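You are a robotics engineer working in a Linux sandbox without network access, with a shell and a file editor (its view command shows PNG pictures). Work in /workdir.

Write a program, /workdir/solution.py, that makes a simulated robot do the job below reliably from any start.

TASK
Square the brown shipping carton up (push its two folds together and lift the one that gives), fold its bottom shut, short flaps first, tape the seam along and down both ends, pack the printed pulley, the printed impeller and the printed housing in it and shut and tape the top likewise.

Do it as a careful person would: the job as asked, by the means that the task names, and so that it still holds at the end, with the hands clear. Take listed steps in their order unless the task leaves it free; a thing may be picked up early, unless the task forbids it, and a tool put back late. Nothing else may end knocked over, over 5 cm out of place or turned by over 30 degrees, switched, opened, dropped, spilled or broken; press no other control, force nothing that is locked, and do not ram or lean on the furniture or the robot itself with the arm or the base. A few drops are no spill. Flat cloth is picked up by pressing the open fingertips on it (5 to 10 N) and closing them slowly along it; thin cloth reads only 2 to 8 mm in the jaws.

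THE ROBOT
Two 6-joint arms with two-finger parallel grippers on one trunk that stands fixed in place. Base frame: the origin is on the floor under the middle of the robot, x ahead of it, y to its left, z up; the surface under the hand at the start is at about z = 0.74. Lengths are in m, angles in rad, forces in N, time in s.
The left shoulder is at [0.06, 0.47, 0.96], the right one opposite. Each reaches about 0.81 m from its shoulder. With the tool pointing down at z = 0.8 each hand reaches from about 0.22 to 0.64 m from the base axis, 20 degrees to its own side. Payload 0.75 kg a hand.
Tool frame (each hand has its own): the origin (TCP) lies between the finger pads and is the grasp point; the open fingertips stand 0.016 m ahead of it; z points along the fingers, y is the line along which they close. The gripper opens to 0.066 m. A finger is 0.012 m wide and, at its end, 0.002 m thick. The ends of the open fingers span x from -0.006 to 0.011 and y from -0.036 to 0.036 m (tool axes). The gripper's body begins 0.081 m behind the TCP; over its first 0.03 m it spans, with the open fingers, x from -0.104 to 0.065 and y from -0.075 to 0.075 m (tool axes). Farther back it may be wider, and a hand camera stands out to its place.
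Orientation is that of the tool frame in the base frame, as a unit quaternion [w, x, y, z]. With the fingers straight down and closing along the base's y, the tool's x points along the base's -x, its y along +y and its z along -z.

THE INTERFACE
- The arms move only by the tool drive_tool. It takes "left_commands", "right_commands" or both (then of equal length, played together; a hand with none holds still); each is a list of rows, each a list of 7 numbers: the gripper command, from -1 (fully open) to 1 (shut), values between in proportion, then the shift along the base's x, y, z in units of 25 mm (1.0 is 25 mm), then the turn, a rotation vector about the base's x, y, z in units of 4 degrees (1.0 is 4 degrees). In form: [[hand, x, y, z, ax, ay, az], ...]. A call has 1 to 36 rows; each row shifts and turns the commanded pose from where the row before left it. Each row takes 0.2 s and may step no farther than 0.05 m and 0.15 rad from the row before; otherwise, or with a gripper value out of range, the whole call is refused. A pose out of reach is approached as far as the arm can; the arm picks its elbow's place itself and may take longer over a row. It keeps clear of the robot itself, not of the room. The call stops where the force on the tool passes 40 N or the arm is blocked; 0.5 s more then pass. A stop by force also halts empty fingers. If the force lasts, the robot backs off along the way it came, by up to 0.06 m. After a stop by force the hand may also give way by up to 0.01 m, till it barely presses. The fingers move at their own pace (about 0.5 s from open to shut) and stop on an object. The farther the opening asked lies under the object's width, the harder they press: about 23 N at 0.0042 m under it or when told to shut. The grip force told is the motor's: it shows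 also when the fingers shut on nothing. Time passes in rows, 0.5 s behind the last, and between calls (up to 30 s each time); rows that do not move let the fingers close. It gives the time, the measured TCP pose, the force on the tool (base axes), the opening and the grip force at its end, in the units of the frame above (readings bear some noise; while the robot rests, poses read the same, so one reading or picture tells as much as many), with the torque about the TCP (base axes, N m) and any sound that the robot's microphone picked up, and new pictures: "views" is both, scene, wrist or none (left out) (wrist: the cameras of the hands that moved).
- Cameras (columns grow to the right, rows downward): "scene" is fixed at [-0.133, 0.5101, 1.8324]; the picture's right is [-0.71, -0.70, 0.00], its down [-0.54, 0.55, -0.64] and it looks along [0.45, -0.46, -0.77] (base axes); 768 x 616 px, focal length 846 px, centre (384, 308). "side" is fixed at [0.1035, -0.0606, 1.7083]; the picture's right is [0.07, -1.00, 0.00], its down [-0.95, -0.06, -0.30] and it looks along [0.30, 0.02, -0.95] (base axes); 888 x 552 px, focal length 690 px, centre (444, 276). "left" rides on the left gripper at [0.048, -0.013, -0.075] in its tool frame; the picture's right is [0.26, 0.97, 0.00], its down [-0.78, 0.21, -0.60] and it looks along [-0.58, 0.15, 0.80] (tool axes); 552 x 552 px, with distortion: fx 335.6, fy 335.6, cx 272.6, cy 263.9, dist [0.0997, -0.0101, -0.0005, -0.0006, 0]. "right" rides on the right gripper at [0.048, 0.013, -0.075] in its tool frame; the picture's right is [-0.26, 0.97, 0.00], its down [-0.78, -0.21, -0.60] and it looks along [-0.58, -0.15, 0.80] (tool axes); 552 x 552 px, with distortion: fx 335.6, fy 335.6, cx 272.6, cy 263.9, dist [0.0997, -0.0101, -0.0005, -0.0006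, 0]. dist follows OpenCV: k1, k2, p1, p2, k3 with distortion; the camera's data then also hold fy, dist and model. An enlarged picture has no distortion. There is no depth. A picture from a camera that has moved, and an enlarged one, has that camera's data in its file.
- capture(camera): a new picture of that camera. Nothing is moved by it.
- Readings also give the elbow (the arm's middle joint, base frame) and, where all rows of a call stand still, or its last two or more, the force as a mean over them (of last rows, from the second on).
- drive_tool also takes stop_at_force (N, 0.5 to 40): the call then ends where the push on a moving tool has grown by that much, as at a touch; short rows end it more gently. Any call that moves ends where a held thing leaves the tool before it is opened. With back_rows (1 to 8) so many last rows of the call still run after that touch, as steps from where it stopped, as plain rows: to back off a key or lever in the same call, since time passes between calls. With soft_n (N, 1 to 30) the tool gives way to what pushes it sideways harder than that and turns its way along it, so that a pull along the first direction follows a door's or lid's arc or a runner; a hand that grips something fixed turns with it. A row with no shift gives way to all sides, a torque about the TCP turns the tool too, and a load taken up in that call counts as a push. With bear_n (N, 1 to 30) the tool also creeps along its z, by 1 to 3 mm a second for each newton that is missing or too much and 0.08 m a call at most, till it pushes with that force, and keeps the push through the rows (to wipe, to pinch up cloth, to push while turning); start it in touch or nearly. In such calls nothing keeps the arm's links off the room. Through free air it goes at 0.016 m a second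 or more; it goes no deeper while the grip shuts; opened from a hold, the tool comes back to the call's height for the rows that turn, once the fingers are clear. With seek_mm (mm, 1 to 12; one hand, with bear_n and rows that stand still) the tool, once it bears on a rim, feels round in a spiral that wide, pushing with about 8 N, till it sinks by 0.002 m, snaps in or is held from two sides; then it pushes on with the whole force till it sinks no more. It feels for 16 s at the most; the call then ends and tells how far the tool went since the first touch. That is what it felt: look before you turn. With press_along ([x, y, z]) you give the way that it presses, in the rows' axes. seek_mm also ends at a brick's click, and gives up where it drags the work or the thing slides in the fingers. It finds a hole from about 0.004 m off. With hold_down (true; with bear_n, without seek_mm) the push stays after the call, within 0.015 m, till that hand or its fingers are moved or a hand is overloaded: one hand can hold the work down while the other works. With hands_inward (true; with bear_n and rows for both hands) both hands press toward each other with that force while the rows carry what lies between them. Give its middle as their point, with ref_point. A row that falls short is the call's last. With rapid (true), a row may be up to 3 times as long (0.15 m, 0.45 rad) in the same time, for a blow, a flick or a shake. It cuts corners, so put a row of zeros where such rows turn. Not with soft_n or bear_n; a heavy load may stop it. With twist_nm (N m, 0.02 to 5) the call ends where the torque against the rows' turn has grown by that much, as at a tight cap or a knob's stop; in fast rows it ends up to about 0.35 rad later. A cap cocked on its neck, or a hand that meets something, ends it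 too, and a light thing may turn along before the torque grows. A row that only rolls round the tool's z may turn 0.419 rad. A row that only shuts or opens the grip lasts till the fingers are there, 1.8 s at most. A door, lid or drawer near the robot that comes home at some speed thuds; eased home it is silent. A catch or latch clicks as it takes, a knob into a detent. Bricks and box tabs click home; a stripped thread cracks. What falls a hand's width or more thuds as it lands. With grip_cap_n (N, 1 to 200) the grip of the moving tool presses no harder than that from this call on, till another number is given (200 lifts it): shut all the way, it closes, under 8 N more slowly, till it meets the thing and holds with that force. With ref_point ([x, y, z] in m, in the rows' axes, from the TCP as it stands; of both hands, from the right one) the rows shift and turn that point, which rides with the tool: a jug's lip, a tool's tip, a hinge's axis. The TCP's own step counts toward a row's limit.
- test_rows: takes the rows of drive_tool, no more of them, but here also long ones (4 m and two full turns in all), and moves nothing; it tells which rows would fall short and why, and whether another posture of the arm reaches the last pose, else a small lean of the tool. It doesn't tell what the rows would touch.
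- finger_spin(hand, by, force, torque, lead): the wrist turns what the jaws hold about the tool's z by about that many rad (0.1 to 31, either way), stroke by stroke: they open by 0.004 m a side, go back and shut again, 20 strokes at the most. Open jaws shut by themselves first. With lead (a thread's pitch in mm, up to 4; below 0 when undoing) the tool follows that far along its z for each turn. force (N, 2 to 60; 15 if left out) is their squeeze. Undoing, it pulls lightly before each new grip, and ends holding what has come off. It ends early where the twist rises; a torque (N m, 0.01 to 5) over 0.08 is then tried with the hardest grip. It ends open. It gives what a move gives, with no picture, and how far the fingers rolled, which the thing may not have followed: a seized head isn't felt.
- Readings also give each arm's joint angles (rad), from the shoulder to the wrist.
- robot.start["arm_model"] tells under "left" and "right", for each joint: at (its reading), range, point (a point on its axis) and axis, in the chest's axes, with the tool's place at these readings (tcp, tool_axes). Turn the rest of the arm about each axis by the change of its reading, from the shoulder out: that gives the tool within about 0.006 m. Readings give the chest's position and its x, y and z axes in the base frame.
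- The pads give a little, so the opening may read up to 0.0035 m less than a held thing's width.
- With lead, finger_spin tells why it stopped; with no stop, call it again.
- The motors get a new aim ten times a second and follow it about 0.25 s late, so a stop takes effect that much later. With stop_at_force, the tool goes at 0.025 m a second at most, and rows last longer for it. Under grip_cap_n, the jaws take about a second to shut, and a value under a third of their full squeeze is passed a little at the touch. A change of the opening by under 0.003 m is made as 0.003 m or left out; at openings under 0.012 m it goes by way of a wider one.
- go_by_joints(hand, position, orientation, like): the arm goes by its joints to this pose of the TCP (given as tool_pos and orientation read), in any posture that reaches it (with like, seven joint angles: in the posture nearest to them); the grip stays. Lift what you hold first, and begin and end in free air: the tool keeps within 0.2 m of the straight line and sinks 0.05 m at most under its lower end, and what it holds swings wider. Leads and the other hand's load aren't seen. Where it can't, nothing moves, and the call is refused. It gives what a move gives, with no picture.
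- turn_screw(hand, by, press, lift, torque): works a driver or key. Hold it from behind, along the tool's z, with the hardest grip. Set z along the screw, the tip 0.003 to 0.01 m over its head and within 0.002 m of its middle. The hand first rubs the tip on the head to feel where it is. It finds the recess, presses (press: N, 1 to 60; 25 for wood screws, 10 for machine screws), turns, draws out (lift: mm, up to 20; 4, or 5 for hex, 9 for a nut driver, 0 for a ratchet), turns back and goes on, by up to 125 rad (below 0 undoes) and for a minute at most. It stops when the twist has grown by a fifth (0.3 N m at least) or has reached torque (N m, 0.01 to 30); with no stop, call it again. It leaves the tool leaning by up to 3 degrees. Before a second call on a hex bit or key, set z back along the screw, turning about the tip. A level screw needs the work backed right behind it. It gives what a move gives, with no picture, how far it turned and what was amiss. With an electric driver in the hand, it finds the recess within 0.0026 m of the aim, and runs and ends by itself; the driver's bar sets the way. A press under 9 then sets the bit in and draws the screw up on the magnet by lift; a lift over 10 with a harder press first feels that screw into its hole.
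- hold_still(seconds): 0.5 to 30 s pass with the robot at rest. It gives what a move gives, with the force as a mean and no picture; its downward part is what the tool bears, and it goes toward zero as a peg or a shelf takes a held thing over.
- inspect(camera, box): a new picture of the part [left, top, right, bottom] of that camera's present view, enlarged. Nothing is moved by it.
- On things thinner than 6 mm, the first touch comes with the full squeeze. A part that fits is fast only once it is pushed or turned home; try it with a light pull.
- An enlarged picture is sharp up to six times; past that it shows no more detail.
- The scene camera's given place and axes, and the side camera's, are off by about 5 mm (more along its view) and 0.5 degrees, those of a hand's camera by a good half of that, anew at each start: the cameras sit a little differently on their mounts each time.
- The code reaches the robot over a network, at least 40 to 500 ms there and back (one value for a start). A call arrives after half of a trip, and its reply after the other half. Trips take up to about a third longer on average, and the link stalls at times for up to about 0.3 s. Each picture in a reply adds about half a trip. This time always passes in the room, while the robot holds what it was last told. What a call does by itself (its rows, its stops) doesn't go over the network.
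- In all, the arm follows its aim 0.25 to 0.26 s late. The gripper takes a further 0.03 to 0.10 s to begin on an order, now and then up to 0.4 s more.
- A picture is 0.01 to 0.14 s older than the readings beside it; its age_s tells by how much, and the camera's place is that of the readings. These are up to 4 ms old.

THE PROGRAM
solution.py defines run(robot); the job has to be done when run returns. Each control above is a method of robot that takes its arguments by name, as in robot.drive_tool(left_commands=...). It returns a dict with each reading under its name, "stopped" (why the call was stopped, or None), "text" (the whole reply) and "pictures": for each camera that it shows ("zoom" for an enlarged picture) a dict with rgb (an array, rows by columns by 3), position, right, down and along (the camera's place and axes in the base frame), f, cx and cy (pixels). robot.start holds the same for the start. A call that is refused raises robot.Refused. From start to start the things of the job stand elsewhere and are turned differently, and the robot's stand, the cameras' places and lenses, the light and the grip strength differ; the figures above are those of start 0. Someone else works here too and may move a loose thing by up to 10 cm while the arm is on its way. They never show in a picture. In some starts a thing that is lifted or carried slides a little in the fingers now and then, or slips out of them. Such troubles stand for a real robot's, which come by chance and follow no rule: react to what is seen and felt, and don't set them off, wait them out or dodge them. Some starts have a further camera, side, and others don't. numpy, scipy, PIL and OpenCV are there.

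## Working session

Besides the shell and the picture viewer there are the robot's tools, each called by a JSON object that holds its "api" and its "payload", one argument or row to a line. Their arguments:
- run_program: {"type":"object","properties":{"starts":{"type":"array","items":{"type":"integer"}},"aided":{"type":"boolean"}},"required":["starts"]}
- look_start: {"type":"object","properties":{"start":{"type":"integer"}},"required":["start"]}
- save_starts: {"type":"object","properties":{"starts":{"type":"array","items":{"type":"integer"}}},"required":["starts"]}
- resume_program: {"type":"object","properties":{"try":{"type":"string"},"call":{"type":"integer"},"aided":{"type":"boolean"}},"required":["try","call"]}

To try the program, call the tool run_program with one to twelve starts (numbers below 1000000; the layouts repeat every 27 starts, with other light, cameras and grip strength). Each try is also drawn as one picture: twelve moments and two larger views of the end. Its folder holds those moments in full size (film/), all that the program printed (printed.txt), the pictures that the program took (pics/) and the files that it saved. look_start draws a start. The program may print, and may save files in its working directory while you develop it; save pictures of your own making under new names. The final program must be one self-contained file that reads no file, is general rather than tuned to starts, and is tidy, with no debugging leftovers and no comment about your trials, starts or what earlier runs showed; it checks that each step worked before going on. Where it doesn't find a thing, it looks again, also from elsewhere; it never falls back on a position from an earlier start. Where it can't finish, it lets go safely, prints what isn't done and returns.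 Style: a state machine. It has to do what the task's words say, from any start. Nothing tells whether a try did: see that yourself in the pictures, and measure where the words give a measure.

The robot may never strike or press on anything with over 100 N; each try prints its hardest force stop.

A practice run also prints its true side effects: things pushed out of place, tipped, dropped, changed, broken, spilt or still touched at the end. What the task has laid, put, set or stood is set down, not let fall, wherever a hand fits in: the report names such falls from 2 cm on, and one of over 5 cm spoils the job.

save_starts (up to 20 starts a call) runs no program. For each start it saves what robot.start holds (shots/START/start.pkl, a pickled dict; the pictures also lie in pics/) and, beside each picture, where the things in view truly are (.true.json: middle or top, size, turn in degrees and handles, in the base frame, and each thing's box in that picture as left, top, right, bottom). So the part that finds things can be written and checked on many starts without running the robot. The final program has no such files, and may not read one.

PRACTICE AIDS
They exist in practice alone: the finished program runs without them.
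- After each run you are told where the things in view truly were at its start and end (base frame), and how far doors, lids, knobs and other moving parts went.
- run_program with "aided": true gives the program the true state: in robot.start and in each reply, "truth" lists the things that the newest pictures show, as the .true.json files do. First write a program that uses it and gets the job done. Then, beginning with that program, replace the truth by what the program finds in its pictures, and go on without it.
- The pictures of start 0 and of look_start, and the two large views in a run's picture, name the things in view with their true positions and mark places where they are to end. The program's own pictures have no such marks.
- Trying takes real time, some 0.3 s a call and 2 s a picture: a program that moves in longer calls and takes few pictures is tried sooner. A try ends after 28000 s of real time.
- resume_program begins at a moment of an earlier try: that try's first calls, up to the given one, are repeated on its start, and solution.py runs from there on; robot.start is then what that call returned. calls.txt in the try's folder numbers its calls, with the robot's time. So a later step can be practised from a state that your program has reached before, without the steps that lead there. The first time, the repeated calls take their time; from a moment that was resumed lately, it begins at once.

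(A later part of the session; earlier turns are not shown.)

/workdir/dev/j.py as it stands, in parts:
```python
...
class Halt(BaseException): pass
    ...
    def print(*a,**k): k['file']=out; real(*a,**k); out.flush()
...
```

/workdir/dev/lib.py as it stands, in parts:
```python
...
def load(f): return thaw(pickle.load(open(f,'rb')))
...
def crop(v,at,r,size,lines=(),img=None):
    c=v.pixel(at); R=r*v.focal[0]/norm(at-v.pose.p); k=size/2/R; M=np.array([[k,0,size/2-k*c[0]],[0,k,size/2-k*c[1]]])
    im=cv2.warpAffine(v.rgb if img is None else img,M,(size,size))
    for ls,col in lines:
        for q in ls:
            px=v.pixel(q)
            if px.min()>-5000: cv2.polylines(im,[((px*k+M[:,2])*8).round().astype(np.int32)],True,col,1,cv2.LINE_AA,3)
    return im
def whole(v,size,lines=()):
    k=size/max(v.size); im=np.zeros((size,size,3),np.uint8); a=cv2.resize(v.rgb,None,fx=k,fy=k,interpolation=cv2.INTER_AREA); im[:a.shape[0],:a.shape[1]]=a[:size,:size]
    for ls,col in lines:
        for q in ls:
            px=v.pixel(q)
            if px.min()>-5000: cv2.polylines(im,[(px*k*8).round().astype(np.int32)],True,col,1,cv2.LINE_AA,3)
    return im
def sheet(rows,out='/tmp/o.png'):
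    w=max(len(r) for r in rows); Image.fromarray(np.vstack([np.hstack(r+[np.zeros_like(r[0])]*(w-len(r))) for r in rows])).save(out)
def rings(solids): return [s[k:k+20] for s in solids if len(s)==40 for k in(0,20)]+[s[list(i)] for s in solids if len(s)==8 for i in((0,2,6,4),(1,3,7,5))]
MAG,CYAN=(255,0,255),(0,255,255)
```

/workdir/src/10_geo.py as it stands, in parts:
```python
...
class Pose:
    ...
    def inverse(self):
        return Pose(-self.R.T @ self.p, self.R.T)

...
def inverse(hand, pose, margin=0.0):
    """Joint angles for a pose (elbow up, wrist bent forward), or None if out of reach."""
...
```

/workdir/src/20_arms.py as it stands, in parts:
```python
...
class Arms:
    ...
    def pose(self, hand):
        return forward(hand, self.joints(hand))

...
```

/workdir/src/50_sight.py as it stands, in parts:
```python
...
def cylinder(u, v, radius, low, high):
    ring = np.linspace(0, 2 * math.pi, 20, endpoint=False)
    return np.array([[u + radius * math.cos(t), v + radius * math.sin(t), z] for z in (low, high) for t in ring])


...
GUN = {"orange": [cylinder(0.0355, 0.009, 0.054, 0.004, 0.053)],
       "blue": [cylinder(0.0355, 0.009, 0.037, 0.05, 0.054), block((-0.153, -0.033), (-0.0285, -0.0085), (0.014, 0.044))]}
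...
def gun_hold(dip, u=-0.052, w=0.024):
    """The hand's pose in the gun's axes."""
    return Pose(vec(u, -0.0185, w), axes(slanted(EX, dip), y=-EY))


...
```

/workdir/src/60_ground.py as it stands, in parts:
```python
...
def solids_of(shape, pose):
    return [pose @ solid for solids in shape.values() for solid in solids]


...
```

```bash
cd /workdir; cat > /tmp/t5.py <<'E'
exec(open('/workdir/dev/lib.py').read())
rows=[]
for f in ('050_start125/hold_281','049_start15/hold_329'):
    d=load('/workdir/runs/%s.pkl'%f); tool=d['hands']['right']; G=tool@d['result'].inverse(); G0=tool@gun_hold(42).inverse(); t=d['TR'].get('blue tape gun'); print(t, G.p,G0.p,[(v.name,v.pose.p) for v in d['views']])
    rows.append([whole(v,460,[(rings(solids_of(GUN,G)+[G@cylinder(.142,-.051,.012,.004,.052)]),MAG)]) if v.name=='right' else crop(v,G.p,.2,460,[(rings(solids_of(GUN,G)+[G@cylinder(.142,-.051,.012,.004,.052)]),MAG)]) for v in d['views']])
sheet(rows)
E
export OMP_NUM_THREADS=1; python /tmp/t5.py | cut -c1-400
```

```text
{'name': 'blue tape gun', 'centre': [0.468, -0.267, 1.104], 'size': [0.307, 0.125, 0.058], 'yaw': -38.0, 'tilt': 77, 'foot_top_z': [0.936, 1.271], 'handles': [[0.424, -0.246, 1.185]], 'call': 281} [ 0.472 -0.238  1.092] [ 0.468 -0.224  1.102] [('right', array([ 0.42 , -0.336,  1.164])), ('scene', array([ 0.299, -0.607,  1.618])), ('side', array([0.486, 0.108, 1.822]))]
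{'name': 'blue tape gun', 'centre': [0.465, -0.234, 1.097], 'size': [0.307, 0.125, 0.058], 'yaw': 7.0, 'tilt': 91, 'foot_top_z': [0.932, 1.263], 'handles': [[0.422, -0.238, 1.182]], 'call': 329} [ 0.466 -0.214  1.095] [ 0.465 -0.205  1.096] [('right', array([ 0.42 , -0.317,  1.161])), ('scene', array([ 0.148, -0.758,  1.366])), ('side', array([-0.02 ,  0.193,  2.068]))]
```

View /tmp/o.png

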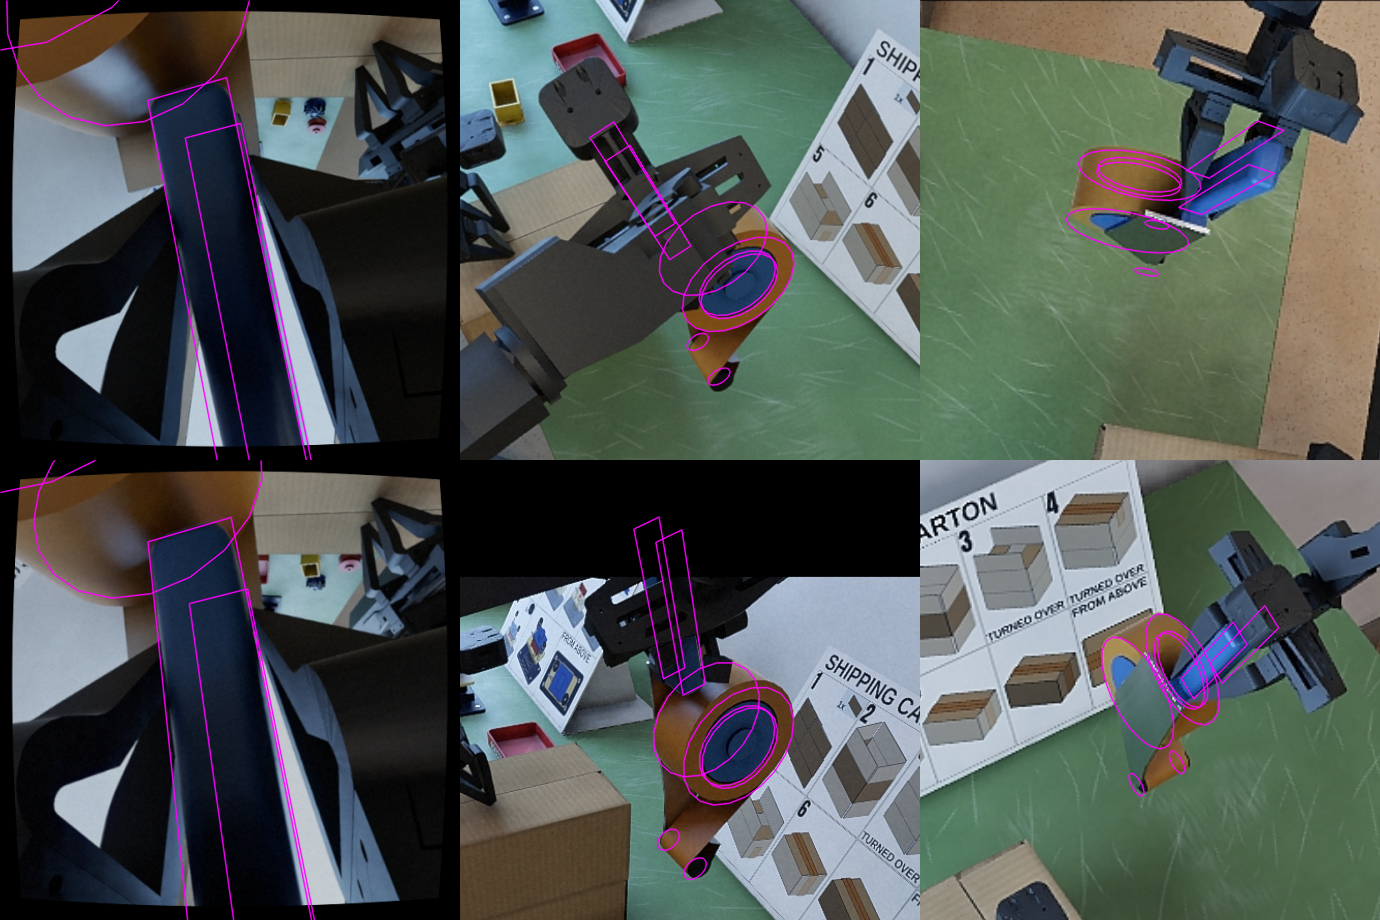

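```bash
cd /workdir; wc -l src/*.py dev/*.py
```

```text
   172 src/10_geo.py
   211 src/20_arms.py
   230 src/30_cams.py
    84 src/40_carton.py
   238 src/50_sight.py
    72 src/60_ground.py
   849 src/70_job.py
    54 dev/a1.py
    33 dev/a2.py
    13 dev/a3.py
    27 dev/a4.py
    19 dev/a5.py
    10 dev/a6.py
     8 dev/a7.py
     5 dev/a8.py
    68 dev/base.py
    26 dev/cam.py
    11 dev/dbg.py
    85 dev/dry.py
    28 dev/e1.py
   117 dev/e10.py
    11 dev/e11.py
    38 dev/e12.py
    73 dev/e13.py
    25 dev/e14.py
    12 dev/e15.py
    21 dev/e2.py
    18 dev/e3.py
    18 dev/e4.py
    20 dev/e5.py
    24 dev/e6.py
    26 dev/e7.py
    39 dev/e8.py
    18 dev/e9.py
     5 dev/ed.py
   112 dev/h.py
   126 dev/j.py
    28 dev/kin.py
    10 dev/lg.py
    28 dev/lib.py
    20 dev/old.py
    21 dev/r1.py
     9 dev/shots.py
     9 dev/t.py
    10 dev/x.py
  3081 total
```

```bash
cd /workdir; cat src/10_geo.py src/20_arms.py
```

```text
import itertools
import math
from collections import Counter

import cv2
import numpy as np
from scipy.optimize import least_squares
from scipy.spatial.distance import cdist
from scipy.spatial.transform import Rotation

# ---------------------------------------------------------------- geometry

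TABLE = 0.74
TIP = 0.016  # from the grasp point to the fingertips
HANDS = ("left", "right")
SIDE, OTHER = {"left": 1.0, "right": -1.0}, {"left": "right", "right": "left"}
rad, deg = math.radians, math.degrees


def vec(*a):
    return np.array(a, float)


EX, EY, EZ = np.eye(3)


def norm(v):
    return float(np.linalg.norm(v))


def unit(v):
    return np.asarray(v, float) / norm(v)


def turn(v):
    """Rotation matrix of a rotation vector."""
    return cv2.Rodrigues(np.asarray(v, float))[0]


def turn_of(R):
    """Rotation vector of a rotation matrix."""
    return Rotation.from_matrix(R).as_rotvec()


def heading(a):
    return vec(math.cos(a), math.sin(a), 0)


def bearing(v):
    return math.atan2(v[1], v[0])


def level(v):
    return vec(v[0], v[1], 0)


def wrap(a, period=2 * math.pi):
    return (a + period / 2) % period - period / 2


def axes(z, x=None, y=None):
    """Tool axes with the fingers along z, and x or y as near as can be to the one given."""
    z = unit(z)
    x = np.cross(y, z) if x is None else np.asarray(x, float)
    x = unit(x - z * (x @ z))
    return np.column_stack([x, np.cross(z, x), z])


def slanted(toward, dip):
    """The direction that points along a level vector and dips by so many degrees."""
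    return unit(toward) * math.cos(rad(dip)) - EZ * math.sin(rad(dip))


class Pose:
    """A place and three axes."""

    def __init__(self, p, R):
        self.p, self.R = np.asarray(p, float), np.asarray(R, float)

    def __matmul__(self, other):
        if isinstance(other, Pose):
            return Pose(self.p + self.R @ other.p, self.R @ other.R)
        return self.p + np.asarray(other, float) @ self.R.T

    def __add__(self, shift):
        return Pose(self.p + shift, self.R)

    def __sub__(self, shift):
        return Pose(self.p - shift, self.R)

    def inverse(self):
        return Pose(-self.R.T @ self.p, self.R.T)

    def about(self, centre, rotvec):
        S = turn(rotvec)
        return Pose(centre + S @ (self.p - centre), S @ self.R)

    def toward(self, other, t):
        return Pose(self.p + t * (other.p - self.p), turn(t * turn_of(other.R @ self.R.T)) @ self.R)

    def apart(self, other):
        return norm(other.p - self.p), norm(turn_of(other.R @ self.R.T))


class Trouble(Exception):
    """A step did not work out."""


# -------------------------------------------------------------- kinematics

SHOULDER = {hand: vec(0.06, 0.47 * SIDE[hand], 0.96) for hand in HANDS}
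UPPER_ARM, ELBOW_SET, FOREARM, WRIST = math.hypot(0.3, 0.06), math.atan2(0.06, 0.3), 0.3, 0.2
JOINT_RANGE = np.array([[-3.05, 3.05], [-1.81, 1.22], [0.035, 3.10], [-3.05, 3.05], [-1.83, 2.19], [-3.05, 3.05]])
FLANGE = np.array([[0, 0, 1.0], [0, 1, 0], [-1, 0, 0]])


def links(hand, q):
    """The tool's pose, the elbow and the wrist at these joint angles."""
    s = -SIDE[hand]
    waist = turn(EZ * s * q[0])
    elbow = SHOULDER[hand] + waist @ turn(EY * (q[1] + ELBOW_SET)) @ EZ * UPPER_ARM
    forearm = waist @ turn(EY * (q[1] + q[2] - math.pi / 2))
    wrist = elbow + forearm @ EX * FOREARM
    tool = forearm @ turn(EX * s * q[3]) @ turn(EY * q[4]) @ turn(EX * s * q[5])
    return Pose(wrist + tool @ EX * WRIST, tool @ FLANGE), elbow, wrist


def forward(hand, q):
    return links(hand, q)[0]


def inverse(hand, pose, margin=0.0):
    """Joint angles for a pose (elbow up, wrist bent forward), or None if out of reach."""
    s = -SIDE[hand]
    d = pose.p - pose.R[:, 2] * WRIST - SHOULDER[hand]
    span, out = norm(d), math.hypot(d[0], d[1])
    c = (UPPER_ARM ** 2 + span ** 2 - FOREARM ** 2) / (2 * UPPER_ARM * span)
    if abs(c) > 1:
        return None
    waist, lean = math.atan2(d[1], d[0]), math.atan2(out, d[2]) - math.acos(c)
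    dip = math.atan2(UPPER_ARM * math.cos(lean) - d[2], out - UPPER_ARM * math.sin(lean))
    M = (turn(EZ * waist) @ turn(EY * dip)).T @ pose.R @ FLANGE.T
    q = vec(s * waist, lean - ELBOW_SET, dip - lean + ELBOW_SET + math.pi / 2, s * math.atan2(M[1, 0], -M[2, 0]),
            math.acos(np.clip(M[0, 0], -1, 1)), s * math.atan2(M[0, 1], M[0, 2]))
    inside = (q > JOINT_RANGE[:, 0] + margin).all() and (q < JOINT_RANGE[:, 1] - margin).all()
    return q if inside and q[4] > margin else None


def ease(hand, path):
    """How far, in rad, the arm stays from its limits, from full stretch and from a straight wrist along a path."""
    track = [inverse(hand, pose) for pose in path]
    if any(q is None for q in track) or np.abs(np.diff(track, axis=0)).max(initial=0) > 1.2:
        return -1.0
    q = np.array(track)
    return min((q - JOINT_RANGE[:, 0]).min(), (JOINT_RANGE[:, 1] - q).min(), q[:, 4].min() - 0.25, q[:, 2].min() / 2 - 0.25)


def above(hand, pose, height):
    """The pose raised by so much, or by as much of it as the arm reaches with ease."""
    return next((pose + EZ * h for h in np.linspace(height, 0, 9) if ease(hand, [pose + EZ * h]) > 0), pose)


def tip_at(point, R, corner=(0, 0, 0)):
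    """The pose with these axes that has the fingertip, or a corner so far beside it, at the point."""
    return Pose(point - R @ (EZ * TIP + corner), R)


def leaning(toward, dip):
    """Tool axes that point along a level vector and dip, with the jaws level and the camera on the underside."""
    return axes(slanted(toward, dip), y=np.cross(EZ, toward))


# -------------------------------------------------------------------- arms

OPEN, SHUT = -1.0, 1.0
ROW_SHIFT, ROW_TURN, ROWS = 0.045, 0.14, 36
DRAG = np.radians([0.2, 0.65, 0.6, 0.2, 0.25, 0.3])  # how far friction keeps each joint behind its command
STIFFNESS = vec(70, 280, 260, 22, 65, 13)  # of the joints, N m a rad
ARCHES = [vec(out, up, 0, 0, 0, 0) for out, up in  # of the waist and the shoulder
          ((0, 0), (0, 0.12), (0.12, 0), (0.1, 0.12), (0, 0.25), (0.25, 0), (0.2, 0.25), (0, 0.4), (0.3, 0.4))]
SAG = 9.0  # the arm hangs under its command as if this force pulled at the wrist


def opening(width):
    """The gripper command for this gap between the fingers."""
    return 1 - 2 * min(width / 0.066, 1)


def torques(hand, q, push, contact, weight, centre):
    """The joint torques that hold up the arm and a weight and make the contact point push with this force."""
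    def work(q):
        tool, _, wrist = links(hand, q)
        return (tool @ contact) @ push + (tool @ centre)[2] * weight + tool.p[2] + SAG * wrist[2]

    here = work(q)
    return vec(*((work(q + step) - here) / 1e-5 for step in np.eye(6) * 1e-5))


class Arms:
    """Moves the hands to true poses: the joints' zero errors, their give and their friction are made up for."""

    def __init__(self, robot, crowding):
        self.robot, self.reading, self.crowding = robot, robot.start, crowding
        self.zero = {hand: np.zeros(6) for hand in HANDS}
        self.grip = {hand: OPEN if self.gap(hand) > 0.06 else SHUT for hand in HANDS}
        self.sent, self.aim, self.lead, self.trim, self.push, self.anchored = {}, {}, {}, {}, {}, {}
        self.contact = {hand: EZ * TIP for hand in HANDS}
        self.load = {hand: (0.0, np.zeros(3)) for hand in HANDS}
        for hand in HANDS:
            self.restart(hand)

    def restart(self, hand):
        """The robot's command has fallen back to about where the hand is."""
        self.sent[hand], self.aim[hand], self.anchored[hand] = self.told_pose(hand), self.joints(hand), False
        self.lead[hand], self.trim[hand], self.push[hand] = np.zeros(6), np.zeros(6), np.zeros(3)

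    def command(self, hand):
        """The pose to ask for, so that the joints get to their aim and the hand pushes as it should."""
        q = self.aim[hand]
        give = torques(hand, q, self.push[hand], self.contact[hand], *self.load[hand]) / STIFFNESS
        return forward(hand, q - self.zero[hand] + self.lead[hand] + self.trim[hand] + give)

    def anchor(self, hand, q):
        """Goes to these joint angles by an absolute command, so that later steps count from a known pose."""
        self.restart(hand)
        self.aim[hand] = q
        pose = self.command(hand)
        x, y, z, w = Rotation.from_matrix(pose.R).as_quat().tolist()
        self.reading = self.robot.go_by_joints(hand=hand, position=pose.p.tolist(), orientation=[w, x, y, z],
                                               like=np.insert(q - self.zero[hand], 2, 0).tolist())
        self.sent[hand], self.anchored[hand] = pose, True
        self.check([hand])

    def check(self, hands):
        if self.reading["stopped"]:
            for hand in hands:
                self.restart(hand)
            raise Trouble(self.reading["stopped"])

    def heard(self, sound):
        return sound in str(self.reading.get("heard"))

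    def set_zero(self, hand, zero):
        self.aim[hand] = self.aim[hand] + zero - self.zero[hand]
        self.zero[hand] = zero

    def told_pose(self, hand):
        w, x, y, z = self.reading[hand + "_orientation"]
        return Pose(self.reading[hand + "_tool_pos"], Rotation.from_quat([x, y, z, w]).as_matrix())

    def told_joints(self, hand):
        return np.delete(np.array(self.reading[hand + "_joint angles"], float), 2)

    def joints(self, hand):
        return self.told_joints(hand) + self.zero[hand]

    def pose(self, hand):
        return forward(hand, self.joints(hand))

    def goal(self, hand):
        return forward(hand, self.aim[hand])

    def miss(self, hand):
        """How far the hand stands from its goal."""
        return self.pose(hand).p - self.goal(hand).p

    def gap(self, hand):
        return self.reading[hand + "_finger_gap"]

    @staticmethod
    def solve(hand, pose):
        q = inverse(hand, pose)
        if q is None:
            raise Trouble("the %s hand cannot reach %s" % (hand, np.round(pose.p, 3)))
        return q

    def play(self, tracks, push=None, rest=0, **options):
        """Plays lists of joint angles, one a row, while the pushes change to those given."""
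        moving = max(len(track) for track in tracks.values())
        ramps = {hand: (push or {}).get(hand, self.push[hand]) for hand in tracks}
        ramps = {hand: ramp if np.ndim(ramp) == 2 else np.linspace(self.push[hand], ramp, moving + 1)[1:]
                 for hand, ramp in ramps.items()}
        for first in range(0, moving + rest, ROWS):
            commands = {}
            for hand, track in tracks.items():
                rows = commands[hand + "_commands"] = []
                for i in range(first, min(moving + rest, first + ROWS)):
                    q = track[min(i, len(track) - 1)]
                    self.lead[hand] = np.clip(self.lead[hand] + 4 * (q - self.aim[hand]), -DRAG, DRAG)
                    self.trim[hand] = self.trim[hand] * math.exp(-norm(q - self.aim[hand]) / 0.7)
                    self.aim[hand], self.push[hand] = q, ramps[hand][min(i, moving - 1)]
                    was, now = self.sent[hand], self.command(hand)
                    shift, angle = was.apart(now)
                    self.sent[hand] = now = was.toward(now, 1 / max(1, shift / 0.0495, angle / 0.149))
                    rows.append([self.grip[hand], *((now.p - was.p) / 0.025).tolist(),
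                                 *(turn_of(now.R @ was.R.T) / rad(4)).tolist()])
            self.reading = self.robot.drive_tool(**commands, **options)
            self.check(tracks)

    def follow(self, paths, step=ROW_SHIFT, twist=ROW_TURN, pushes=None, **options):
        """The hands pass through their lists of poses together, on straight lines, with a push for each pose."""
        last = {hand: self.goal(hand) for hand in paths}
        tracks, ramps = {hand: [] for hand in paths}, {hand: [self.push[hand]] for hand in pushes or ()}
        for i in range(max(len(path) for path in paths.values())):
            goals = {hand: path[min(i, len(path) - 1)] for hand, path in paths.items()}
            spans = [last[hand].apart(goals[hand]) for hand in paths]
            count = max(1, *(math.ceil(max(shift / step, angle / twist)) for shift, angle in spans))
            for count in (count, 2 * count, 3 * count):  # near a straight wrist the joints need more time
                legs = {hand: [self.solve(hand, last[hand].toward(goals[hand], k / count)) for k in range(count + 1)]
                        for hand in paths}
                if np.abs(np.diff(list(legs.values()), axis=1)).max() < 0.3:
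                    break
            for hand in paths:
                tracks[hand] += legs[hand][1:]
            for hand, ramp in ramps.items():
                ramp += list(np.linspace(ramp[-1], pushes[hand][i], count + 1)[1:])
            last = goals
        if pushes:
            options["push"] = {hand: ramp[1:] for hand, ramp in ramps.items()}
        self.play(tracks, **options)

    def move(self, goals, **options):
        self.follow({hand: [goal] for hand, goal in goals.items()}, **options)

    def shift(self, shifts, **options):
        self.move({hand: self.goal(hand) + shift for hand, shift in shifts.items()}, **options)

    def route(self, hand, goal, beside):
        """A way by the joints while the other hand takes the way beside it; it arches where it would pass near things."""
        start, end = self.aim[hand], self.solve(hand, goal) if isinstance(goal, Pose) else goal
        crowding, ts, options = self.crowding(hand), np.linspace(0, 1, len(beside))[:, None], []
        for arch in ARCHES:
            way = np.clip(start + ts * (end - start) - np.sin(ts * math.pi) * arch, *JOINT_RANGE.T)
            cost = sum(crowding(forward(hand, q), forward(OTHER[hand], other)) for q, other in zip(way[1:-1], beside[1:-1]))
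            options.append((cost + 0.01 * norm(arch), way))
            if cost < 0.001 or norm(end - start) < 0.05:
                break
        return min(options, key=lambda option: option[0])[1]

    def swing(self, goals, **options):
        """The hands go to poses, or to joint angles, by their joints."""
        ways, effort = {hand: np.tile(self.aim[hand], (21, 1)) for hand in HANDS}, np.full(20, 1e-6)
        for hand in list(goals) * len(goals):
            ways[hand] = self.route(hand, goals[hand], ways[OTHER[hand]])
        for hand in goals:
            poses = [forward(hand, q) for q in ways[hand]]
            spans = np.array([a.apart(b) for a, b in zip(poses, poses[1:])]) / (ROW_SHIFT, ROW_TURN)
            effort = np.column_stack([effort, spans, np.abs(np.diff(ways[hand], axis=0)) / 0.2]).max(1)
        spent = np.cumsum([0, *effort])
        marks = np.linspace(0, spent[-1], math.ceil(spent[-1]) + 1)[1:]
        self.play({hand: np.column_stack([np.interp(marks, spent, angles) for angles in ways[hand].T]) for hand in goals},
                  **options)

    def descend(self, goals, height, **options):
        """The hands swing to places above their goals and come straight down."""
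        self.swing({hand: above(hand, goal, height) for hand, goal in goals.items()})
        self.move(goals, **options)

    def rise(self, hands, height, **options):
        self.move({hand: above(hand, self.goal(hand), height) for hand in hands}, **options)

    def press(self, push, rows=4, **options):
        """The hands keep their aims and change how they push."""
        self.play({hand: [self.aim[hand]] * rows for hand in push}, push=push, **options)

    def set_grip(self, grips, **options):
        self.grip.update(grips)
        self.play({hand: [self.aim[hand]] * 2 for hand in grips}, **options)

    def settle(self, hands, within=0.0015, tries=3):
        """Corrects what is left of the joints' errors, in free air."""
        for _ in range(tries):
            off = [hand for hand in hands if norm(self.miss(hand)) > within]
            if not off:
                break
            for hand in off:
                error = self.aim[hand] - self.joints(hand)
                error[np.abs(error) < rad(0.1)] = 0
                self.trim[hand] = self.trim[hand] + error
                self.lead[hand] = np.where(error * self.lead[hand] < 0, 0.5 * DRAG * np.sign(error), self.lead[hand])
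            self.play({hand: [self.aim[hand]] for hand in off})
```

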